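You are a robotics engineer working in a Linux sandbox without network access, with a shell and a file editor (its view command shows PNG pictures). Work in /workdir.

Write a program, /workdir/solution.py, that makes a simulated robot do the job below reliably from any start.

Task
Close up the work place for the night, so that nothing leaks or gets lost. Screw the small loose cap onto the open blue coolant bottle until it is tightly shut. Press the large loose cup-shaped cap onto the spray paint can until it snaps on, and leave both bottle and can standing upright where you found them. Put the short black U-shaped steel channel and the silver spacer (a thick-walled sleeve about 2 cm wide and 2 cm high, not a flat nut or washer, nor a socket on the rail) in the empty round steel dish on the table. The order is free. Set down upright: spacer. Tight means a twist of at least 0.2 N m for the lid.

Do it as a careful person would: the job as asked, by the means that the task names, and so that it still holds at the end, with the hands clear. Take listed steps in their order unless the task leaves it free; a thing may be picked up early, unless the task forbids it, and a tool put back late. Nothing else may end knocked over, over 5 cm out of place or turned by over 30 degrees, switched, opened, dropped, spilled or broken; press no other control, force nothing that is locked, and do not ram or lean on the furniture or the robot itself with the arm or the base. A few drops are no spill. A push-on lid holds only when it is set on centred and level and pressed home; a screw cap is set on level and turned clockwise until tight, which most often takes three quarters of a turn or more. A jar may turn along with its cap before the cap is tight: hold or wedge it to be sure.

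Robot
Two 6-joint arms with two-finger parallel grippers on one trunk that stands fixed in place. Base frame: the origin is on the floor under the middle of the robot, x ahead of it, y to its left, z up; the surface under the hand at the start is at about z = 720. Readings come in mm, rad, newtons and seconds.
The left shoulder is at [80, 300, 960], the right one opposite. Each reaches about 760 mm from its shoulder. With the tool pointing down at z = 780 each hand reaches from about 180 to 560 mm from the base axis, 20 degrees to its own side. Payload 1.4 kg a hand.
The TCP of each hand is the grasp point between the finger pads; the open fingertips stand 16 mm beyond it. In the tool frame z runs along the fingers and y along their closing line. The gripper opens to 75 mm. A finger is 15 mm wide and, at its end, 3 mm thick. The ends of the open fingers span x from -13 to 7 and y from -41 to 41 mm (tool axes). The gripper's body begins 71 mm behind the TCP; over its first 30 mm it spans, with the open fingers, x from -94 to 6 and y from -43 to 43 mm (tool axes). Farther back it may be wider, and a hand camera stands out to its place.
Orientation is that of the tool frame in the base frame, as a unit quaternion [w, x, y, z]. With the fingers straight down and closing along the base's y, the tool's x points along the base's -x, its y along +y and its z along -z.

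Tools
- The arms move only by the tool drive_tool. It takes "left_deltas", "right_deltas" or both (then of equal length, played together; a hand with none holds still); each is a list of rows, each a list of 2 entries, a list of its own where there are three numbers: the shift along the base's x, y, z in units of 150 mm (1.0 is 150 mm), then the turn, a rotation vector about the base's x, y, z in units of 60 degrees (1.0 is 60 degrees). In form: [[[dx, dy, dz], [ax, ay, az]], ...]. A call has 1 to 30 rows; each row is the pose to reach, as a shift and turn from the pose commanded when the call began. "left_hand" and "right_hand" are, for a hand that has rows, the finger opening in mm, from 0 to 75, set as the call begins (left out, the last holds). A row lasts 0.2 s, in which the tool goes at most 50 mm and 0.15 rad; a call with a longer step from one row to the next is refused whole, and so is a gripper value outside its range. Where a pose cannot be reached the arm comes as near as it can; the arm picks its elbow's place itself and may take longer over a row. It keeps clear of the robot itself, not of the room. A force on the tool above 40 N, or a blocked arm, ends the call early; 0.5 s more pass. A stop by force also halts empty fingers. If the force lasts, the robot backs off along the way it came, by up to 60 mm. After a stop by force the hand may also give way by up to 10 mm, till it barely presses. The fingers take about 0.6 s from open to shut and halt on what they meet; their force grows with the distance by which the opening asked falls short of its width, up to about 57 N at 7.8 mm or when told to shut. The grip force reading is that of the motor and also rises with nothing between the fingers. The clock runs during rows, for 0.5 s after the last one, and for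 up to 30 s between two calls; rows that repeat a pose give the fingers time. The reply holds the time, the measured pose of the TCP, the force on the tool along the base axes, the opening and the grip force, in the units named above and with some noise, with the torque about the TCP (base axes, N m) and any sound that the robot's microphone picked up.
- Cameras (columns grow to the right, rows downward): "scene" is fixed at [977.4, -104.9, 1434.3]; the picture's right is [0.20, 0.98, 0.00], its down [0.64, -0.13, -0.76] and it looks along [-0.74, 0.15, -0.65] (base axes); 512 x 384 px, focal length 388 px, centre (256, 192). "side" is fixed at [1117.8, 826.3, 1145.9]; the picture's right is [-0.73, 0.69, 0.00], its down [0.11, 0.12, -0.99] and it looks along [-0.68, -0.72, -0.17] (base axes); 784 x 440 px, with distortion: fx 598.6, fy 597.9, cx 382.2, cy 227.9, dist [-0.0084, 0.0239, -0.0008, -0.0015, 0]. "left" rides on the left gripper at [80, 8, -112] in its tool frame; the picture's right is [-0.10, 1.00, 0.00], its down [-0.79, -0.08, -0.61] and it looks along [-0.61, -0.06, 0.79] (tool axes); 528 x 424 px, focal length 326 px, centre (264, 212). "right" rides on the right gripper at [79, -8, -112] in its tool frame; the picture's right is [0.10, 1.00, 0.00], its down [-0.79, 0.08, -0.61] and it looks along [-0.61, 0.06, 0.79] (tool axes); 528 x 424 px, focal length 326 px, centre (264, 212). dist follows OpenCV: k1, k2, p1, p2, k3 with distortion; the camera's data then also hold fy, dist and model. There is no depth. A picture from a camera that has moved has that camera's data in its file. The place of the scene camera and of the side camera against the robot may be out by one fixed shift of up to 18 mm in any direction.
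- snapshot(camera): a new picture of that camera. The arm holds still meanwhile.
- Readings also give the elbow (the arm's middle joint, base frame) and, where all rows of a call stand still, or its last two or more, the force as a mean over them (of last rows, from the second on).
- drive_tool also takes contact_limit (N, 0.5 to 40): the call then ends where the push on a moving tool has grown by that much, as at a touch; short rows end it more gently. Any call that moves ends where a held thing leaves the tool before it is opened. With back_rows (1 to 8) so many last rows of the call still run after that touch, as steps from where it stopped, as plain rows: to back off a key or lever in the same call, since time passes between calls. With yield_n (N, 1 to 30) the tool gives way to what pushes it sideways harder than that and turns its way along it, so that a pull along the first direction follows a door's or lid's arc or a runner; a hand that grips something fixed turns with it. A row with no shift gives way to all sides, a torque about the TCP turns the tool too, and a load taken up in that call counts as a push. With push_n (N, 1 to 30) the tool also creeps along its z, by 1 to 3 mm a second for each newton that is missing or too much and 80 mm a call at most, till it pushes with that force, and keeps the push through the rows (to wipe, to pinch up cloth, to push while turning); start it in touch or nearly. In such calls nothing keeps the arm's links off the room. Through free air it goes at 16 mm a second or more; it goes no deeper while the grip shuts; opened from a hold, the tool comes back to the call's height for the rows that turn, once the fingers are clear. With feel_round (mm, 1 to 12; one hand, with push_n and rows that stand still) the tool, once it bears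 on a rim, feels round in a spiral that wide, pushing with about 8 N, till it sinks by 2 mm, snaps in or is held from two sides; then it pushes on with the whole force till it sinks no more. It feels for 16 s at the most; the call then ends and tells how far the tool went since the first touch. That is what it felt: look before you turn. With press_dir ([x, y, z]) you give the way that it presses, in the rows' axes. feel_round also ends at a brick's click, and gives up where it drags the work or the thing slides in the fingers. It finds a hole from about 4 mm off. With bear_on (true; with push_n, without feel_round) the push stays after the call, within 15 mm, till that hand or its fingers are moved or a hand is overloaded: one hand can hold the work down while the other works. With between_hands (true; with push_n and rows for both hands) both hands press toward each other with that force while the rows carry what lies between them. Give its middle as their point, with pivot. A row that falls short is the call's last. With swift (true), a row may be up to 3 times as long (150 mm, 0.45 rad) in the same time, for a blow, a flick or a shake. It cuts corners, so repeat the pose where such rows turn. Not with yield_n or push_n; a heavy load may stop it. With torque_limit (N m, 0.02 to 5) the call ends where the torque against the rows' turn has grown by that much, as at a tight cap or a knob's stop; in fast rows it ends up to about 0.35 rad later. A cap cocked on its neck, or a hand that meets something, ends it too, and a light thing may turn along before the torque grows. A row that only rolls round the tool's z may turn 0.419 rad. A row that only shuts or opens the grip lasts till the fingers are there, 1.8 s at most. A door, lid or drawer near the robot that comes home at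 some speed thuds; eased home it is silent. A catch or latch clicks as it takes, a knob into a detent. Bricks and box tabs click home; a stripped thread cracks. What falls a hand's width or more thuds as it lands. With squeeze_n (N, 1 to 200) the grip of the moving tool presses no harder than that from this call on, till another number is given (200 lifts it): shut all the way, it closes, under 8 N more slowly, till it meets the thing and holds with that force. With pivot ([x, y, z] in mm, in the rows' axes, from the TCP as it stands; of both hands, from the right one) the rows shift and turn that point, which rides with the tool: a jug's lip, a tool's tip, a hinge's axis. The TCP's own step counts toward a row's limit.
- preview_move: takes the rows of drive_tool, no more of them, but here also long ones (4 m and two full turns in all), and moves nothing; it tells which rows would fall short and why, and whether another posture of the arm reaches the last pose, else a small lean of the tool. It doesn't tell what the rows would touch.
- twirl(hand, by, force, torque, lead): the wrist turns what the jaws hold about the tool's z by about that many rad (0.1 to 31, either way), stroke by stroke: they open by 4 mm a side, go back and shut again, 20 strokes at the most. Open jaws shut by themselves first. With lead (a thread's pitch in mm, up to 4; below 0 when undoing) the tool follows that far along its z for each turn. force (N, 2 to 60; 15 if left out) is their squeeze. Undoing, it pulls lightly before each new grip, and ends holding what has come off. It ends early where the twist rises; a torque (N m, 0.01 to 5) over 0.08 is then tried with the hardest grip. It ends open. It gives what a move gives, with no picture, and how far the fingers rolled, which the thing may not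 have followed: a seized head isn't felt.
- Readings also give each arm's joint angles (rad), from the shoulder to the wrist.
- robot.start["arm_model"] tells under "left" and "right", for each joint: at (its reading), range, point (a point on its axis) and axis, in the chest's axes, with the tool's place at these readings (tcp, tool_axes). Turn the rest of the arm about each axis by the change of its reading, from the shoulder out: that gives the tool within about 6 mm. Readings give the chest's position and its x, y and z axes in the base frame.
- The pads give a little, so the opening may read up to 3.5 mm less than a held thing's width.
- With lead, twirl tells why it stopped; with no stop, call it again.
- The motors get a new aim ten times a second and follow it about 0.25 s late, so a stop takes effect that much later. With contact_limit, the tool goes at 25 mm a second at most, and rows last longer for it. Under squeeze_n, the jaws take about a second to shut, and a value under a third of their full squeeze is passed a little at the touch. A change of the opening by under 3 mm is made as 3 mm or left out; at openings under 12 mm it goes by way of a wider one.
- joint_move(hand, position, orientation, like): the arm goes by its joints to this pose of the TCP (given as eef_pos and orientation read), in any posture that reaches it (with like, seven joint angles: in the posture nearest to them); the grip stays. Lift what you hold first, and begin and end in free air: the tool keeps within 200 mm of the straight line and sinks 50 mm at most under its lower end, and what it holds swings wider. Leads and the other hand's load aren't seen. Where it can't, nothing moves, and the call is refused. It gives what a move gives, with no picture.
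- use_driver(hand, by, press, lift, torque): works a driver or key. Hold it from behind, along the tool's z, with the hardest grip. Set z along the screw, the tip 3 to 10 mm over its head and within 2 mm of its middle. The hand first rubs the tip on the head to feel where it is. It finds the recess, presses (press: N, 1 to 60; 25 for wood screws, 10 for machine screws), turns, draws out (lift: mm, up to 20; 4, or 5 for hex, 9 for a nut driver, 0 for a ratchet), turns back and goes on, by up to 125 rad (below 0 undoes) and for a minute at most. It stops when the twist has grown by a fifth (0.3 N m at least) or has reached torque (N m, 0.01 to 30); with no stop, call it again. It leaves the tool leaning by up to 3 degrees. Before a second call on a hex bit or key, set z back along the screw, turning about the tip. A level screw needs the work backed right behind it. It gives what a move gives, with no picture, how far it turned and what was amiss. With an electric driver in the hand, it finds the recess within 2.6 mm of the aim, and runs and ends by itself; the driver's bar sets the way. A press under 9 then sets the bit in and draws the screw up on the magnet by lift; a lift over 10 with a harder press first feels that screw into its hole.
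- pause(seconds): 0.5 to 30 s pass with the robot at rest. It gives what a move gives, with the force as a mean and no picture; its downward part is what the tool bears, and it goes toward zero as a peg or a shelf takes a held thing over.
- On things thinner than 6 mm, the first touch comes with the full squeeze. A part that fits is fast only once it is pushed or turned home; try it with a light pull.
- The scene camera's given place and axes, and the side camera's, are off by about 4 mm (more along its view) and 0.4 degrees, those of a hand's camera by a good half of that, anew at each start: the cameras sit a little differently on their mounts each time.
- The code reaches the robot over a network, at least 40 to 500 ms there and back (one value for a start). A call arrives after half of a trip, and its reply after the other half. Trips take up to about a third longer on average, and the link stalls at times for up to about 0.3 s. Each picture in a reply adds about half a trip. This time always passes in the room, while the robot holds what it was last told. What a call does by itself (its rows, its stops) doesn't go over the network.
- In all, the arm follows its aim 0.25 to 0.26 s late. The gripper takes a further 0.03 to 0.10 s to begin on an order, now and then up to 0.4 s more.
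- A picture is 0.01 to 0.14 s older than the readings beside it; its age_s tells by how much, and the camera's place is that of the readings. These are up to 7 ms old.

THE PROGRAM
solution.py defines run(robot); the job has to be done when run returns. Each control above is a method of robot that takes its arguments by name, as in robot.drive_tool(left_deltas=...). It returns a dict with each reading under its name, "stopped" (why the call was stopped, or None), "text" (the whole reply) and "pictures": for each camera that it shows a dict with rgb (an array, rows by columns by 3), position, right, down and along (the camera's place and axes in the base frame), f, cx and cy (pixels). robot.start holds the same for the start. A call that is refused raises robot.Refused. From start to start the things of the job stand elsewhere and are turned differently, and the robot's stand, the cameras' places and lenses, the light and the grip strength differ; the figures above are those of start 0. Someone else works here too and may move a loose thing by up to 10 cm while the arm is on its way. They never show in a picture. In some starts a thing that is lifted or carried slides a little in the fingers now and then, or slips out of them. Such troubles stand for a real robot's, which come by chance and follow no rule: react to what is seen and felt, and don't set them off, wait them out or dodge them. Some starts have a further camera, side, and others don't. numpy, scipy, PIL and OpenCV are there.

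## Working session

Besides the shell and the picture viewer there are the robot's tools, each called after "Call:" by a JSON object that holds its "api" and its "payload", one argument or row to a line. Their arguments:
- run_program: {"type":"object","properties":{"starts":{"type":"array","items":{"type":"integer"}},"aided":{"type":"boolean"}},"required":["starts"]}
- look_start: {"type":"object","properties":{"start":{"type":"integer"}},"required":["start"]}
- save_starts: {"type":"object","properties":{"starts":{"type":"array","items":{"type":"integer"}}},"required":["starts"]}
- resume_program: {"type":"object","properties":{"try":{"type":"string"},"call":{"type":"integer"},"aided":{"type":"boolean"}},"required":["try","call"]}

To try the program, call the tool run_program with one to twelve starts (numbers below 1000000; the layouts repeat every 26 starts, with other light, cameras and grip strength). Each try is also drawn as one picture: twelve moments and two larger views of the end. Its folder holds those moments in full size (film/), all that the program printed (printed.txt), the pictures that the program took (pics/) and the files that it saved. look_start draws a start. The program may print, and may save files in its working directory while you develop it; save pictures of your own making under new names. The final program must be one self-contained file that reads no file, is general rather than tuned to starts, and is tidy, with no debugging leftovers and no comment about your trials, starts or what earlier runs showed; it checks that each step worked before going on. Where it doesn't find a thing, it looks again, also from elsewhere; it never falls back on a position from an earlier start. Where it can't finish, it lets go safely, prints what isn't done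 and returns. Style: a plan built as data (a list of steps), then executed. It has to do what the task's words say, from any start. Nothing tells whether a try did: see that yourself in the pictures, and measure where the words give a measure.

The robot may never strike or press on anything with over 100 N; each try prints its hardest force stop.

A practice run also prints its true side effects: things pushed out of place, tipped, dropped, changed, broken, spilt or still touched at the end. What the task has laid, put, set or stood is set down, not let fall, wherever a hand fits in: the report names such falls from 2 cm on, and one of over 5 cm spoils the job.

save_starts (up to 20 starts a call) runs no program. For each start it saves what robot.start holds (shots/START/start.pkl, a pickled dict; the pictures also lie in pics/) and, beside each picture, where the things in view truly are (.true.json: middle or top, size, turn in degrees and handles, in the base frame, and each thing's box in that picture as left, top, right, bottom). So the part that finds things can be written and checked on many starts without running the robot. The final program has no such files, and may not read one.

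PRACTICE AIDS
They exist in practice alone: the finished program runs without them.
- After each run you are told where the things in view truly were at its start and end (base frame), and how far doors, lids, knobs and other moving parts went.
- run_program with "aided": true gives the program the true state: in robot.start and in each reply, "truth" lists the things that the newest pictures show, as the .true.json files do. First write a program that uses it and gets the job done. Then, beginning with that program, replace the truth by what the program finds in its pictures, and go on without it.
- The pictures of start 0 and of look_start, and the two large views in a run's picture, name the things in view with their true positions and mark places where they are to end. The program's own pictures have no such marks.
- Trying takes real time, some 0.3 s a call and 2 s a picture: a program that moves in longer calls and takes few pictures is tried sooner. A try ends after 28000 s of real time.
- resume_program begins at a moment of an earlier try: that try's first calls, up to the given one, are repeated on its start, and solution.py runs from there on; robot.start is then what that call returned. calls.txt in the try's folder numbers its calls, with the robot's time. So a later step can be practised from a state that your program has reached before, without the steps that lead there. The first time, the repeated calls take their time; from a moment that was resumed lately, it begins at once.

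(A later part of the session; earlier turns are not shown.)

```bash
CAN_SEAT = 148.0        # the height of the cup's rim when it is on
NECK_TOP = 223.0        # the height of the cap's rim when it rests on the neck,
NECK_SEAT = 208.0       # and when it has sunk onto the thread
STROKE = 90.0
HOLDS = ((70, 110, 15), (80, 125, 15), (88, 135, 15), (60, 95, 24), (70, 110, 28), (50, 80, 36))    # tilt, height, back


class Grasp(collections.namedtuple("Grasp", "arm grip heading tilt lean opening")):
    def pose(self, place):
        height = self.grip.height + 0.4 * self.opening * abs(np.sin(self.lean * DEG))
        return tool_at(place.out(UP * height), self.heading, self.tilt, self.lean)


def tilt_for(load):
    """The tool's tilt at which the load is upright."""
    return np.arctan2(-load.pose.R[0, 2], -load.pose.R[2, 2]) / DEG


def holding(load, foot, heading, tip=0):
    """The tool's pose that has the load's foot at this point, with the load upright or tipped outward."""
    R = aim(heading, tilt_for(load) + tip)
    return Pose(foot - R @ load.pose.p, R)


@functools.cache
def load_for(name, shape, tilt, square=90):
    """How a thing sits in the fingers when it is taken squarely at this tilt."""
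    return Load(name, shape, tool_at(UP * shape.grip.height, square, tilt).inverse())


def righted(load):
    """A load that was taken up lying, as the upright thing; a sleeve may stand on either end."""
    shape, pose = SHAPES[load.name], load.pose @ load.shape.upright
    ends = [pose, pose @ Pose(UP * shape.height, rot_x(180))] if load.name == "spacer" else [pose]
    return min((Load(load.name, shape, end) for end in ends), key=lambda upright: abs(tilt_for(upright)))


def cheapest(options, cost):
    """Of the options, each an effort and a choice, the one with the least effort plus cost, with that sum."""
    best = np.inf, None
    for effort, choice in sorted(options, key=lambda option: option[0]):
        if effort >= best[0]:
            break
        best = min(best, (effort + cost(choice), choice), key=lambda option: option[0])
    return best


def needed(option, what):
    if option[0] == np.inf:
        raise Trouble(f"there is no way to {what}")
    return option[1]


class Planner:
    """Chooses poses that are within reach and clear of things. Each method gives a cost and its choice."""

    def __init__(self, room):
        self.room = room
        self.left, self.right = room.arms["left"], room.arms["right"]

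    def cost(self, arm, poses, want=25, need=4, **options):
        """How awkward these poses are for the arm: infinite if one is out of reach or too close to something."""
        room = min(joint_room(arm.joints(pose)) for pose in poses)
        if room < 1:
            return np.inf
        gap = min(self.room.clearance(arm, pose, **options) for pose in poses)
        if gap < need:
            return np.inf
        return 2 * max(8 - room, 0) + 1.5 * max(want - gap, 0) + 8 * max(4 - room, 0) + 6 * max(need + 4 - gap, 0)

    def grasp(self, name, onward, arms=None, tilts=TILTS, places=None):
        """How to take a thing from above; onward is the cost of going on with it, by arm and load."""
        place, shape, onward = (places or self.room.places)[name], self.room.shapes[name], functools.cache(onward)
        grip, options = shape.grip, []
        for arm, tilt, lean, opening in itertools.product(arms or self.room.arms.values(), tilts, grip.leans, grip.openings):
            radial = arm.heading_to(place.p)
            turns = [(wrap(place.yaw + square + skew - radial), square, skew) for square in (90, -90)
                     for skew in grip.skews if opening == grip.openings[0] or not skew]
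            effort = abs(tilt - 20) / 2 + 1.7 * abs(lean) + 0.7 * (grip.openings[0] - opening)
            options += [(effort + abs(turn) / 8 + abs(skew), (Grasp(arm, grip, radial + turn, tilt, lean, opening), square))
                        for turn, square, skew in turns or [(turn, 90, 0) for turn in range(-105, 106, 15)]]

        def cost(choice):
            grasp, square = choice
            pose = grasp.pose(place)
            here = self.cost(grasp.arm, [pose, pose.shifted(55 * UP)], width=grasp.opening,
                             ignore=(name, "table"), places=places)
            return here if here == np.inf else here + onward(grasp.arm, load_for(name, shape, grasp.tilt, square))

        total, choice = cheapest(options, cost)
        return total, choice and choice[0]

    def setting_cost(self, arm, load, foot, attitude, **options):
        pose = holding(load, foot, *attitude)
        return self.cost(arm, [pose, pose.shifted(60 * UP)], load=load, width=load.shape.grip.width + 12, **options)

    def dish_spot(self, arm, load):
        """Where to set the load into the dish: the offset from its middle, the heading and how far it is tipped."""
        dish = self.room.where("dish")
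        radial = arm.heading_to(dish.p)
        if load.name == "channel":      # lengthwise along the far wall, which leaves the most room
            spots = [(abs(turn) / 10 + min(24 - far, 25) * 1.5 + tip, far, turn, turn, tip)
                     for turn in range(-80, 81, 20) for far in (24, 17, -24) for tip in (0, 6, 12)]
        else:
            spots = [(abs(turn) / 15 + distance / 8, distance, direction, turn, 0) for direction in range(0, 360, 30)
                     for distance in (14, 24, 33) for turn in (0, -25, 25, -55, 55)]
        options = [(effort, (rot_z(radial + direction) @ [distance, 0, 0] + UP * DISH_FLOOR, (radial + turn, tip)))
                   for effort, distance, direction, turn, tip in spots]
        return cheapest(options, lambda spot: self.setting_cost(
            arm, load, dish.p + spot[0], spot[1], want=14, need=1, ignore=("table", "inside")))

    def table_spot(self, arm, load):
        """Where to set the load on the table, between the places where things stood; with heading and tip."""
        came_from, corners = self.room.places[load.name].p, [place.p for place in self.room.first_places.values()]
        feet = [came_from] + [one + part * (other - one) for one, other in itertools.permutations(corners, 2)
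                              for part in (0.25, 0.5)]
        tips = (0,) if abs(tilt_for(load) - 20) < 22 else np.sign(tilt_for(load)) * np.array([0, -10, -20])
        options = [(norm(foot - came_from) / 10 + abs(turn) / 15 + abs(tip), (np.r_[foot[:2], TABLE], (arm.heading_to(foot) + turn, tip)))
                   for foot in feet for turn in range(-90, 91, 30) for tip in tips]
        return cheapest(options, lambda spot: self.setting_cost(arm, load, *spot, need=8, ignore=("table",)))

    def vantage(self, arm, pose):
        """A pose behind this one, from which the hand's camera sees what is under it."""
        back = rot_z(bearing(pose.R[:, 1]) - 90) @ [-1, 0, 0]
        options = [(55 - away + rise / 3, pose.shifted(away * back + rise * UP))
                   for away in (55, 40, 25, 0) for rise in (0, 25)]
        return cheapest(options, lambda choice: self.cost(arm, [choice], load=arm.load, width=arm.width))[1] or pose

    def over_can(self, arm, load):
        """The heading at which to hold the cup on the can."""
        can = self.room.where("can")

        def cost(heading):
            pose = holding(load, can.out(UP * CAN_SEAT), heading)
            return self.cost(arm, [pose, pose.shifted(75 * UP)], ignore=("can", "cup"))

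        return cheapest([(abs(turn) / 5, arm.heading_to(can.p) + turn) for turn in range(-60, 61, 20)], cost)

    def hold(self, bottle, load):
        """How the right hand holds the bottle by its narrow side while the left turns the cap: pose and way in."""
        places = dict(self.room.places, bottle=bottle)
        heading = self.right.heading_to(bottle.p)
        heading += wrap(bottle.yaw - heading, 180)
        inward = rot_z(heading) @ [1, 0, 0]
        options = [(abs(tilt - 70) / 4 + back - 15, (tool_at(bottle.p + UP * height - back * inward, heading, tilt), inward))
                   for tilt, height, back in HOLDS]

        def cost(choice):
            here = self.cost(self.right, [choice[0], choice[0].shifted(-90 * inward)], need=10,
                             ignore=("bottle", "cap"), places=places)
            return here if here == np.inf else here + self.stroke(bottle, load, choice[0])[0]

        return cheapest(options, cost)

    def stroke(self, bottle, load, hold):
        """The heading at which the left hand begins each turn of the cap."""
        other = arm_balls("right", inverse("right", hold), 57)

        def cost(heading):
            poses = [holding(load, bottle.out(UP * NECK_SEAT), heading - k * STROKE) for k in np.linspace(0, 1, 4)]
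            return self.cost(self.left, poses + [poses[0].shifted(60 * UP)], want=20, need=2, width=68,
                             ignore=("bottle", "cap"), other=other)

        radial = self.left.heading_to(bottle.p)
        return cheapest([(abs(turn - STROKE / 2) / 8, radial + turn) for turn in range(-15, 76, 15)], cost)

    def cap_grasp(self, bottle):
        return self.grasp("cap", lambda arm, load: self.hold(bottle, load)[0], [self.left],
                          places=dict(self.room.places, bottle=bottle))

    def cap_regrasp(self):
        """How the left hand takes the cap that is already on the bottle, to go on turning it."""
        bottle = self.room.where("bottle")
        tilt = needed(cheapest([(abs(tilt - 20), tilt) for tilt in TILTS],
                               lambda tilt: self.hold(bottle, load_for("cap", SHAPES["cap"], tilt))[0]), "hold the bottle")
        load = load_for("cap", SHAPES["cap"], tilt)
        total, heading = self.stroke(bottle, load, self.hold(bottle, load)[1][0])
        return total, Grasp(self.left, CAPPED_BOTTLE.grip, heading, tilt, 0, CAPPED_BOTTLE.grip.openings[0])

    def carry(self, start, end):
        """How the left hand takes the bottle by its top to bring it from one pose to another."""
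        grip, turn = self.room.shapes["bottle"].grip, wrap(end.yaw - start.yaw, 180)
        heading = self.left.heading_to((start.p + end.p) / 2) - turn / 2
        options = [(abs(tilt - 20) / 2 + abs(lead) / 8, Grasp(self.left, grip, heading + lead, tilt, 0, grip.openings[0]))
                   for tilt in (15, 20, 25, 35) for lead in (-30, 0, 30)]

        def cost(grasp):
            poses = [grasp._replace(heading=grasp.heading + k * turn).pose(start.shifted(k * (end.p - start.p)))
                     for k in (0, 0.5, 1)]
            return self.cost(self.left, poses + [poses[0].shifted(55 * UP)], ignore=("bottle", "cap"))

        return cheapest(options, cost)

    def working_spot(self):
        """Where the bottle should stand to be capped: where it is, if both arms can work there."""
        bottle, _ = self.room.where("bottle"), self.room.where("cap")
        safe_x = min(bottle.p[0], min(pose.p[0] for pose in self.room.first_places.values()) + 40)
        options = [(0, bottle)]
        for dx, dy, skew in itertools.product((0, -40, -80, 40), (0, -35, -70, -110, -160), (0, -20, 20)):
            point = bottle.p + [dx, dy, 0]
            turn = wrap(self.right.heading_to(point) + skew - bottle.yaw, 180)
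            if point[0] >= safe_x:
                options.append((45 + np.hypot(dx, dy) / 6 + abs(turn) / 8 + abs(skew) / 4,
                                Pose(point, rot_z(bottle.yaw + turn))))

        def cost(spot):
            moving = 0 if spot is bottle else self.way_cost(bottle, spot) + self.carry(bottle, spot)[0]
            if moving == np.inf or all(self.hold(spot, load_for("cap", SHAPES["cap"], tilt))[0] == np.inf for tilt in (20, 35)):
                return np.inf
            return moving + self.cap_grasp(spot)[0]

        return cheapest(options, cost)

    def way_cost(self, start, end):
        """The cost of the bottle's passing close to other things between two poses."""
        foot = loft((10, 59, 28, 3.5), (45, 59, 28, 3.5))
        gap = min((self.room.shapes[name].distance(place.into(start.toward(end, k).out(foot))).min()
                   for name, place in self.room.places.items() if name != "bottle" for k in (0.25, 0.5, 0.75, 1)), default=np.inf)
        return 2 * max(25 - gap, 0) if gap > 8 else np.inf


E
cat > src/i_job.py <<'E'
# ---------------------------------------------------------------- the job

TIGHT = 0.55            # N m as read, of which up to 0.2 may be the wrist's friction
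PECKS = [(0, 0)] * 2 + [(2.6, 60 * k) for k in (0, 3, 2, 5, 4, 1)] + [(5, 30 * k) for k in range(0, 60, 5)]


class Job:
    """The steps of the job. Each one checks its result, and may be run again after a trouble."""

    def __init__(self, robot):
        self.room = Room(robot)
        self.plan = Planner(self.room)
        self.left, self.right = self.room.arms["left"], self.room.arms["right"]
        self.bottle_home = None

    # ---- taking and setting down

    def approach(self, name, choose):
        """Bring the open fingers round a thing, looking on the way; choose plans the grasp."""
        room, nudge = self.room, np.zeros(3)
        for _ in range(6):
            planned, shape = room.where(name), room.shapes[name]
            grasp = needed(choose(), f"take the {name} and go on with it")
            arm, above = grasp.arm, (max(shape.height - shape.grip.height, 7) + 20) * UP
            room.park(room.other(arm))
            arm.open(grasp.opening)
            room.travel(arm, grasp.pose(planned).shifted(above + 28 * UP))
            if not self.still_there(arm, name, planned):
                continue
            arm.place_exactly(grasp.pose(room.places[name]).shifted(above + nudge), within=2)
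            if not self.still_there(arm, name, planned):
                continue
            goal = grasp.pose(room.places[name]).shifted(nudge)
            if arm.enter(goal):
                return grasp
            nudge = ((goal.p - arm.pose.p) / 2).clip(-3, 3) * [1, 1, 0]
            arm.line(goal.shifted(above + 15 * UP), step=10)
        raise Trouble(f"the {name} could not be approached")

    def still_there(self, arm, name, planned, view=None, **options):
        """Look at a thing from the hand; False if it turns out to be somewhere else than was planned."""
        room = self.room
        if not room.look(view or room.take(arm.hand), name, **options):
            room.refind(name)
            return False
        grip, place = room.shapes[name].grip, room.places[name]
        return apart(place, planned) < 22 and not (grip and grip.skews and abs(wrap(place.yaw - planned.yaw, 180)) > 12)

    def take(self, name, choose):
        room = self.room
        grasp = self.approach(name, choose)
        arm, grip, place = grasp.arm, grasp.grip, room.places[name]
        arm.shut(grip.squeeze)
        if not -6 < arm.width - grip.width < 7:
            del room.places[name]
            raise Trouble(f"the grip on the {name} is {arm.width:.0f} mm wide")
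        tool = arm.pose.turned(rot(rot_z(grasp.heading) @ [-grasp.lean, 0, 0]), arm.pose.out(PINCH))
        if grip.skews:
            place = Pose(place.p, rot_z(place.yaw + wrap(bearing(tool.R[:, 1]) - place.yaw, 180)))
        seat = tool.inverse() @ place
        seat.p[1] -= seat.out(UP * grip.height)[1]
        arm.load = Load(name, room.shapes[name], seat)
        return arm

    def lift(self, arm, height):
        arm.line(arm.goal.shifted(UP * height), step=12)
        self.check_load(arm)

    def check_load(self, arm):
        """Make sure that the load is still held, and see how; gives the picture."""
        if not arm.holds():
            raise Trouble(f"the {arm.load.name} slipped out of the fingers")
        return None if arm.load.name == "bottle" else self.room.look_at_load(arm)

    def bring(self, arm, target, choose, pose_for, **options):
        """Carry the load to where the hand has a thing in view, following that thing if it has been moved."""
        for _ in range(4):
            planned = self.room.where(target)
            choice = needed(choose(), f"bring the {arm.load.name} to the {target}")
            self.room.travel(arm, pose_for(planned, choice))
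            if self.still_there(arm, target, planned, self.check_load(arm), **options):
                return choice
        raise Trouble(f"the {target} could not be approached")

    def set_down(self, arm, foot, attitude):
        room, load = self.room, arm.load
        room.travel(arm, holding(load, foot + 55 * UP, *attitude))
        arm.settle(holding(load, foot + 20 * UP, *attitude))
        self.check_load(arm)
        arm.touch(holding(load, foot, *attitude), beyond=4)
        room.places[load.name], room.shapes[load.name] = standing(arm.pose @ load.pose, foot[2]), load.shape
        self.let_go(arm, rise=60)

    def let_go(self, arm, play=14, rise=55):
        arm.open(arm.width + play)
        arm.stay()
        arm.line(arm.goal.shifted(UP * rise), step=12)

    def confirm(self, arm, name):
        """Step back and see that the thing stands where it was left."""
        room = self.room
        room.travel(arm, self.plan.vantage(arm, arm.goal))
        if not room.look(room.take(arm.hand), name):
            room.refind(name)

    def stand_up(self, name):
        """If the thing lies on its side, take it, swing the hand, and set it on the table upright."""
        room, plan = self.room, self.plan
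        room.where(name)
        if room.shapes[name].upright:
            arm = self.take(name, lambda: plan.grasp(
                name, lambda arm, load: plan.table_spot(arm, righted(load))[0], tilts=(45, 37, 30, -25, -35, -45)))
            self.lift(arm, 55)
            arm.load = righted(arm.load)
            self.set_down(arm, *needed(plan.table_spot(arm, arm.load), f"stand the {name} up"))

    # ---- the first steps

    def look_round(self):
        for arm in self.room.arms.values():
            pose, heading = arm.goal, arm.heading_to(arm.goal.p)
            if pose.p[2] < 950:
                arm.line(pose.shifted(UP * max(rise for rise in (0, 20, 40, 60) if not rise or arm.reaches(pose.shifted(UP * rise)))))
                arm.line(Pose(np.r_[pose.p[:2], 1020], rot(rot_z(heading) @ [0, -14, 0]) @ pose.R))
        self.room.survey()

    def in_dish(self, name):
        return apart(self.room.where(name), self.room.where("dish")) < 52

    def put_in_dish(self, name, upright):
        room, plan = self.room, self.plan
        if upright:
            self.stand_up(name)
        if self.in_dish(name):
            return
        arm = self.take(name, lambda: plan.grasp(name, lambda arm, load: plan.dish_spot(arm, load)[0]))
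        self.lift(arm, 40)
        offset, attitude = self.bring(
            arm, "dish", lambda: plan.dish_spot(arm, arm.load),
            lambda dish, spot: plan.vantage(arm, holding(arm.load, dish.p + spot[0] + 60 * UP, *spot[1])))
        self.set_down(arm, room.places["dish"].p + offset, attitude)
        self.confirm(arm, name)
        if not self.in_dish(name) or upright and room.shapes[name].upright:
            raise Trouble(f"the {name} does not stand in the dish")

    def cap_can(self):
        room, plan = self.room, self.plan
        self.stand_up("cup")
        arm = self.take("cup", lambda: plan.grasp("cup", lambda arm, load: plan.over_can(arm, load)[0]))
        self.lift(arm, 40)
        heading = self.bring(arm, "can", lambda: plan.over_can(arm, arm.load),
                             lambda can, heading: holding(arm.load, can.out(UP * 222), heading), shape=CAN_FROM_ABOVE)
        seat = holding(arm.load, room.places["can"].out(UP * CAN_SEAT), heading)
        arm.place_exactly(seat.shifted(38 * UP))
        room.link.heard = ""
        room.places["cup"] = standing(room.places["can"], room.places["can"].p[2] + CAN_SEAT)
        arm.settle(seat.shifted(-4 * UP), shake=0.5, free=False)
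        for force in range(6, 46, 5):
            snapped = "snap" in room.link.heard
            arm.press(Pose(np.r_[seat.p[:2], arm.pose.p[2]], seat.R), force)
            if snapped or arm.value("wrist_force")[2] > 30:
                break
        arm.press(Pose(np.r_[seat.p[:2], arm.pose.p[2]], seat.R), 0)
        self.let_go(arm)
        if "snap" not in room.link.heard:
            raise Trouble("the cup did not snap on")

    # ---- the bottle

    def carry_bottle(self, end):
        room = self.room
        arm = self.take("bottle", lambda: self.plan.carry(room.where("bottle"), end))
        start = room.places["bottle"]
        end = Pose(np.r_[end.p[:2], start.p[2]], rot_z(start.yaw + wrap(end.yaw - start.yaw, 180)))
        goal = end @ arm.load.pose.inverse()
        self.lift(arm, 22)
        arm.line(goal.shifted(22 * UP), step=8)
        self.check_load(arm)
        arm.place_exactly(goal.shifted(12 * UP))
        arm.touch(goal)
        room.places["bottle"] = end
        self.let_go(arm, play=24)
        self.confirm(arm, "bottle")

    def ready_bottle(self):
        """Turn or shift the bottle, if the two hands cannot work on it as it stands."""
        room = self.room
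        spot = needed(self.plan.working_spot(), "hold the bottle and turn its cap")
        if spot is not room.places["bottle"]:
            self.bottle_home = self.bottle_home or room.places["bottle"]
            self.carry_bottle(spot)

    def hold_bottle(self, load):
        """Grip the bottle with the right hand, centred as that hand's camera sees it; gives the left hand's heading."""
        room, arm = self.room, self.right
        bottle = room.places["bottle"]
        self.bottle_home = self.bottle_home or bottle
        pose, inward = needed(self.plan.hold(bottle, load), "hold the bottle")
        heading = needed(self.plan.stroke(bottle, load, pose), "turn the cap")
        arm.open()
        room.travel(arm, pose.shifted(-90 * inward))
        arm.settle(pose.shifted(-75 * inward))
        view = room.take("right")
        seen = max((view.fit(SHAPES["bottle"], bottle.shifted(aside * bottle.R[:, 1]), view.open, [4, 10, 4, 3, 0, 0])
                    for aside in range(-20, 21, 4)), key=lambda seen: seen.quality)
        if seen.quality < 0.45:
            del room.places["bottle"]
            raise Trouble("the bottle is not to be seen from its side")
        pose = pose.shifted(bottle.R[:, 1] * bottle.into(seen.pose.out(bottle.into(pose.p)))[1])
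        arm.settle(pose.shifted(-65 * inward))
        if not arm.enter(pose):
            raise Trouble("the fingers do not pass round the bottle")
        arm.shut(22)
        if not 50 < arm.width < 61:
            raise Trouble(f"the grip on the bottle is {arm.width:.0f} mm wide")
        return heading

    def neck(self, view, guess, reach):
        """The middle of the neck's rim, near a guess whose height is trusted."""
        line, foot = np.arange(-reach, reach + 0.1, 1.5), Pose(guess - UP * NECK_TOP)
        seen = view.slide(NECK, foot, box(line, line, (0,)), self.room.mask(view, "bottle", foot.p), [4, 4, 0, 0, 0, 0])
        return (seen.pose if seen.quality > 0.4 else foot).out(UP * NECK_TOP)

    def seat_cap(self, heading):
        """Touch the neck's rim with the cap to learn its height, then try round its middle till the cap sinks on."""
        arm, middle = self.left, self.room.places["bottle"].out(UP * NECK_TOP)
        self.room.travel(arm, holding(arm.load, middle + 36 * UP, heading))
        for count, (distance, direction) in enumerate([(7, 90)] + PECKS):
            middle = self.neck(self.check_load(arm), middle, 6 if count > 1 else 15)
            top = holding(arm.load, middle + rot_z(heading + direction) @ [distance, 0, 0], heading)
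            if count == 0:
                arm.place_exactly(top.shifted(14 * UP))
                middle[2] += arm.touch(top, beyond=4).p[2] - top.p[2]
            else:
                arm.settle(top.shifted(7 * UP))
                arm.place_exactly(top.shifted(4 * UP), within=0.8)
                arm.settle(top.shifted(-7 * UP), free=False)
                if arm.pose.p[2] < top.p[2] - 3:
                    arm.touch(top.shifted((NECK_SEAT - NECK_TOP) * UP))
                    if arm.pose.p[2] < top.p[2] - 10:
                        return
                middle[2] += arm.pose.p[2] - top.p[2]
            arm.line(Pose(np.r_[top.p[:2], arm.pose.p[2] + 32], top.R), step=8)
        raise Trouble("the cap does not sink onto the neck")

    def twist(self):
        """The twist on the cap as the turning and the holding hand feel it."""
        return self.left.value("torque")[2], -self.right.value("torque")[2]

    def tighten(self, heading):
        """Turn the cap clockwise, stroke by stroke, till both hands feel that it is tight."""
        arm, foot, most = self.left, (self.left.pose @ self.left.load.pose).p, 0
        square = load_for("cap", SHAPES["cap"], tilt_for(arm.load))
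        self.right.shut(45)
        for _ in range(8):
            angle, tight = 0, False
            while angle < STROKE and not tight:
                angle = min(angle + (3 if self.twist()[0] > 0.35 else 5 if most > 0.25 else 10), STROKE)
                arm.line(holding(arm.load, foot - UP * angle / 90, heading - angle))
                most = max(most, self.twist()[0])
                tight = self.twist()[0] > TIGHT and self.twist()[1] > TIGHT / 2
            foot = foot - UP * angle / 90
            arm.line(holding(arm.load, foot, heading - angle + 6 * self.twist()[0]))
            if tight:
                return
            arm.open(68)
            arm.line(holding(square, foot, heading - STROKE / 2))
            arm.line(holding(square, foot, heading))
            arm.settle(holding(square, foot, heading), free=False)
            self.grip_cap(square)
        raise Trouble("the cap turns without getting tight")

    def grip_cap(self, load):
        arm, grip = self.left, load.shape.grip
        arm.shut(grip.squeeze)
        if abs(arm.width + 1.5 - grip.width) > 3:
            raise Trouble(f"the grip on the cap is {arm.width:.0f} mm wide")
        arm.load = load

    def shut_bottle(self):
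        room, plan, arm = self.room, self.plan, self.left
        if room.shapes["bottle"] is CAPPED_BOTTLE:
            load = load_for("cap", SHAPES["cap"], self.approach("bottle", plan.cap_regrasp).tilt)
            heading = self.hold_bottle(load)
            self.grip_cap(load)
        else:
            self.stand_up("cap")
            self.ready_bottle()
            self.take("cap", lambda: plan.cap_grasp(room.where("bottle")))
            self.lift(arm, 40)
            self.bring(arm, "bottle", lambda: plan.hold(room.places["bottle"], arm.load),
                       lambda bottle, _: holding(arm.load, bottle.out(UP * (NECK_TOP + 60)), arm.heading_to(bottle.p)))
            heading = self.hold_bottle(arm.load)
            self.seat_cap(heading)
            room.shapes["bottle"] = CAPPED_BOTTLE
            del room.places["cap"]
        self.tighten(heading)
        self.let_go(arm, play=24, rise=65)
        self.withdraw(self.right)
        self.confirm(arm, "bottle")

    def return_bottle(self):
        home = self.bottle_home
        if home:
            bottle = self.room.where("bottle")
            if apart(bottle, home) > 22 or abs(wrap(bottle.yaw - home.yaw, 180)) > 20:
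                self.carry_bottle(home)

    # ---- between the steps

    def withdraw(self, arm):
        """Open the hand, draw it back from what is between the fingers, and park it."""
        pose = arm.goal
        level = pose.R[2, 2] > -0.66
        arm.open(OPEN if level else arm.width + 14)
        arm.stay()
        way = -pose.R[:, 2] * [1, 1, 0] if level else UP
        clear = pose.shifted(way / norm(way) * (85 if level else 45))
        if pose.p[2] < 990 and arm.reaches(clear):
            arm.line(clear, step=12)
        self.room.park(arm)

    def clear_hands(self):
        """Set down whatever a hand still holds, and park both."""
        room = self.room
        for arm in room.arms.values():
            load = arm.load
            if load and not arm.holds():
                room.places.pop(load.name, None)
            elif load and load.name == "bottle":
                place = standing(arm.pose @ load.pose)
                arm.touch(place @ load.pose.inverse())
                room.places["bottle"] = place
            elif load and load.name in room.places and room.places[load.name].p[2] < TABLE + CAN_SEAT / 2:
                continue
            self.withdraw(arm)
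        for arm in room.arms.values():
            if arm.load:
                self.set_down(arm, *needed(self.plan.table_spot(arm, arm.load), f"set the {arm.load.name} down"))
                room.park(arm)

    def park(self):
        for arm in self.room.arms.values():
            self.room.park(arm)
        self.room.glance()


Step = collections.namedtuple("Step", "title action arguments", defaults=((),))
PLAN = [
    Step("look round", Job.look_round),
    Step("put the channel in the dish", Job.put_in_dish, ("channel", False)),
    Step("stand the spacer in the dish", Job.put_in_dish, ("spacer", True)),
    Step("press the cup onto the can", Job.cap_can),
    Step("screw the cap onto the bottle", Job.shut_bottle),
    Step("leave the bottle where it was found", Job.return_bottle),
]
ATTEMPTS = 4


def attempt(title, action, *arguments):
    try:
        action(*arguments)
        return True
    except Trouble as trouble:
        print(f"Trouble in trying to {title}: {trouble}.")
        return False


def run(robot):
    job, undone = Job(robot), []
    for step in PLAN:
        for _ in range(ATTEMPTS):
            if attempt(step.title, step.action, job, *step.arguments):
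                break
            any(attempt("clear the hands", job.clear_hands) for _ in range(3))
        else:
            undone.append(step.title)
        attempt("park the hands", job.park) or attempt("clear the hands", job.clear_hands)
    print(f"Not done: {'; '.join(undone)}." if undone else "All is done.")


E
python - <<'E'
import sys; sys.path.insert(0,'dev')
from ed import *
sub('g_room.py','def look(self, view, name, shown=0.45, **options):','def look(self, view, name, **options):')
sub('g_room.py','seen.shown > shown]','seen.shown > (0.2 if name in ("bottle", "can") else 0.45)]')
sub('g_room.py','''    def park(self, arm):
        self.travel(arm, lookout(arm.hand, *LOOKOUTS[0]))''','''    def park(self, arm):
        spot = lookout(arm.hand, *LOOKOUTS[0])
        if norm(arm.goal.p - spot.p) > 12:
            self.travel(arm, spot)''')
z='z_debug.py'
sub(z,'v.fit(SHAPES[l.name],P','v.fit(l.shape,P')
sub(z,"grasp_pose(n,job.room.places[n],g).p","g.pose(job.room.places[n]).p")
sub(z,"'snap' in arm.heard","'snap' in arm.link.heard")
sub(z,"say('hold',r.p,'goal',job.right.goal.p,rot_vector(job.right.goal.R@r.R.T),'is',job.right.pose.p,'w',job.right.width,tr('bottle')))","say('hold',job.room.places['bottle'].into(job.right.goal.out(PINCH)),job.right.pose.p-job.right.goal.p,'w',job.right.width,tr('bottle')))")
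sub(z,"hook(Job,'hold_bottle',lambda r,job:","hook(Job,'hold_bottle',lambda r,job,l:")
sub(z,"job.room.robot.pause","job.room.link.robot.pause")
sub(z,"hook(Job,'recover',None,_slip)","hook(Job,'clear_hands',None,_slip)\nhook(Arm,'enter',lambda r,arm,g: r or say('BLOCKED',arm.pose.p-g.p,arm.value('wrist_force')))")
between(z,"def _slide(","_run=run","")
sub(z,"lambda job,*s: DBG.__setitem__('tq',[]))","lambda job,*s: DBG.__setitem__('tq',[]))\nhook(Job,'clear_hands',None,lambda job: 'tq' in DBG and say('tq',*DBG.pop('tq')))")
sub(z,"say('refound',n,room.places[n].p,tr(n))","say('refound',n,room.places[n].p,round(room.places[n].yaw),([SHAPES[n]]+TOPPLED.get(n,[])+[CAPPED_BOTTLE]).index(room.shapes[n]),tr(n))")
s=open('dev/plantest.py').read()
s=s.replace("job.room.places=layout(s); return job","job.room.places=layout(s); job.room.first_places=dict(job.room.places); return job")
s=s.replace("o=P.grasp(n,room.arms.values(),lambda a,t:P.dish_spot(a,load_for(n,t))[0])","o=P.grasp(n,lambda a,l:P.dish_spot(a,l)[0])").replace("l=load_for(n,o[1].tilt)","l=load_for(n,SHAPES[n],o[1].tilt)").replace("*d[1:])@l.pose","*d[1])@l.pose").replace("d[2]]","d[1][1]]")
s=s.replace("P.grasp('cup',room.arms.values(),lambda a,t:P.over_can(a,load_for('cup',t))[0])","P.grasp('cup',lambda a,l:P.over_can(a,l)[0])")
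s=s.replace("'cap',G(P.cap_grasp(sp))]","'cap',G(P.cap_grasp(sp)),sp.into(P.hold(sp,load_for('cap',SHAPES['cap'],P.cap_grasp(sp)[1].tilt))[1][0].out(PINCH))[[0,2]].round()]")
open('dev/plantest.py','w').write(s)
E
dev/mk.sh; python dev/plantest.py 2>&1 | sed 's/ o[0-9]* / /g; s/  */ /g' | tail -30
```

```text
0 ch r h23 t20 l-11 c68| 24 12 sp r h45 t20 l0 c4| 33 0 cup r h40 t20 l0 c4| bot [0 0] 0 cap l h-72 t10 l0 c63| [ 15. 110.] t11
1 ch l h-2 t20 l0 c15| 24 6 sp l h-52 t20 l0 c9| 14 0 cup r h70 t10 l0 c21| bot [0 0] 0 cap l h-72 t20 l0 c35| [ 28. 110.] t4
2 ch l h-0 t20 l0 c11| 24 0 sp l h12 t10 l0 c20| 33 0 cup r h-14 t15 l0 c7| bot [0 0] 0 cap l h39 t20 l0 c40| [ 15. 110.] t3
3 ch l h-86 t35 l0 c33| 24 6 sp l h-28 t30 l0 c8| 24 0 cup r h54 t20 l0 c6| bot [0 0] 0 cap l h-56 t20 l0 c27| [-28. 110.] t2
4 ch l h-33 t35 l0 c17| 24 0 sp l h25 t25 l11 c40| 33 0 cup r h40 t10 l0 c22| bot [0 0] 0 cap l h18 t15 l0 c51| [-28. 110.] t5
5 ch r h-4 t35 l0 c30| 24 0 sp r h45 t20 l0 c4| 33 0 cup r h-21 t15 l0 c45| bot [0 0] 0 cap l h4 t20 l0 c25| [ 28. 110.] t2
6 ch r h110 t30 l0 c37| 24 12 sp r h19 t30 l0 c9| 24 0 cup r h-27 t25 l0 c11| bot [0 0] -56 cap l h-30 t30 l0 c33| [-28. 110.] t6
7 ch l h-36 t40 l0 c58| 17 0 sp l h-40 t30 l0 c15| 33 0 cup r h9 t15 l0 c18| bot [0 0] -85 cap l h-56 t20 l0 c26| [ 28. 110.] t12
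8 ch l h-41 t30 l0 c24| 24 12 sp l h-30 t30 l0 c9| 33 0 cup r h39 t20 l0 c4| bot [0 0] 66 cap l h-56 t20 l0 c25| [-28. 110.] t13
9 ch l h-94 t35 l0 c42| 24 12 sp l h-39 t35 l0 c19| 24 0 cup r h78 t40 l0 c26| bot [0 0] 54 cap l h-1 t20 l0 c25| [ 28. 110.] t12
10 ch r h23 t30 l0 c12| 24 0 sp r h50 t25 l0 c7| 33 0 cup r h46 t20 l0 c4| bot [-40 0] -18 cap l h9 t20 l0 c24| [ 28. 110.] t11
11 ch r h-74 t25 l0 c31| 24 6 sp r h40 t20 l0 c4| 33 0 cup r h78 t20 l0 c9| bot [0 0] 0 cap l h29 t25 l0 c29| [-28. 110.] t2
12 ch l h-61 t25 l0 c10| 24 0 sp l h-75 t35 l0 c30| 24 0 cup r h10 t20 l0 c0| bot [0 0] -41 cap l h3 t20 l0 c30| [-28. 110.] t24
13 ch l h-7 t20 l-11 c45| 24 0 sp l h-11 t30 l0 c10| 24 0 cup r h16 t20 l0 c0| bot [-40 0] -50 cap l h84 t15 l0 c41| [-28. 110.] t10
14 ch r h-1 t30 l0 c15| 24 0 sp r h43 t35 l0 c18| 24 0 cup r h48 t20 l0 c6| bot [0 0] 0 cap l h-1 t20 l0 c79| [-15. 125.] t12
15 ch r h7 t25 l0 c13| 24 6 sp r h-25 t25 l0 c14| 33 0 cup r h-12 t15 l0 c17| bot [0 0] 0 cap l h-46 t20 l0 c32| [-28. 110.] t2
16 ch r h-4 t30 l0 c18| 24 6 sp r h61 t30 l0 c14| 24 0 cup r h48 t10 l0 c23| bot [0 0] 0 cap l h-61 t25 l0 c38| [ 28. 110.] t2
17 ch r h-27 t25 l0 c21| 24 6 sp r h42 t35 l0 c21| 24 0 cup r h69 t15 l0 c13| bot [0 0] 0 cap l h34 t20 l0 c33| [ 28. 110.] t3
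18 ch l h-41 t30 l0 c14| 24 0 sp r h52 t30 l0 c13| 24 0 cup r h-20 t20 l0 c4| bot [-40 0] -18 cap l h18 t20 l0 c22| [ 28. 110.] t23
19 ch r h46 t25 l0 c12| 24 0 sp r h47 t20 l0 c10| 24 0 cup r h18 t20 l0 c2| bot [0 0] 0 cap l h14 t20 l0 c65| [24. 95.] t7
20 ch r h59 t25 l0 c11| 24 0 sp r h-4 t35 l0 c28| 24 0 cup r h-20 t10 l0 c38| bot [0 0] 0 cap l h-27 t15 l0 c80| [24. 95.] t11
21 ch r h-4 t40 l0 c39| 24 0 sp r h37 t25 l0 c7| 33 0 cup r h-6 t15 l0 c10| bot [0 0] -51 cap l h19 t20 l0 c31| [-28. 110.] t14
22 ch l h-16 t40 l0 c40| 24 0 sp r h79 t30 l0 c23| 33 0 cup r h39 t20 l0 c4| bot [0 0] 0 cap l h19 t20 l0 c26| [ 28. 110.] t3
23 ch r h-34 t25 l0 c26| 24 12 sp r h5 t30 l0 c19| 24 0 cup r h-42 t20 l0 c6| bot [0 0] 58 cap l h-16 t20 l0 c20| [ 28. 110.] t10
24 ch r h59 t35 l0 c44| 24 12 sp r h43 t35 l0 c20| 33 0 cup r h-22 t25 l0 c15| bot [0 0] -49 cap l h5 t30 l0 c32| [-28. 110.] t9
25 ch l h8 t30 l0 c44| 24 12 sp l h-44 t30 l0 c9| 33 0 cup r h-21 t20 l0 c4| bot [0 0] 0 cap l h-56 t20 l0 c27| [ 28. 110.] t3
```

```bash
cd /workdir; ls; wc -l src/*.py; cat dev/mk.sh; cat dev/o.sh; ls runs 2>/dev/null | tail -3
```

```text
dev
exp
pics
runs
shots
solution.py
src
src_v3
start0
v
   99 src/a_geom.py
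  157 src/b_shapes.py
  179 src/c_vision.py
   70 src/d_kin.py
   56 src/e_calib.py
  197 src/f_arm.py
  271 src/g_room.py
  224 src/h_plan.py
  381 src/i_job.py
   85 src/z_debug.py
 1719 total
#!/bin/bash
cd /workdir; if [ "$1" = final ]; then cat src/[a-y]_*.py > solution.py; else cat src/[a-z]_*.py > solution.py; fi; python -c "import ast;ast.parse(open('solution.py').read())"
#!/bin/bash
# o.sh START [regex] [run]: the latest try's log on that start
d=$(ls -d /workdir/runs/${3:-*}_start${1:-*} | tail -1); echo $d; sed -e 's/\.0\b//g; s/\. / /g; s/[][(),'"'"']//g; s/  */ /g; s/^[0-9]*s#/#/' $d/out.txt | grep -E "${2:-.}" | cut -c1-230
029_start7
029_start9
030_start7
```

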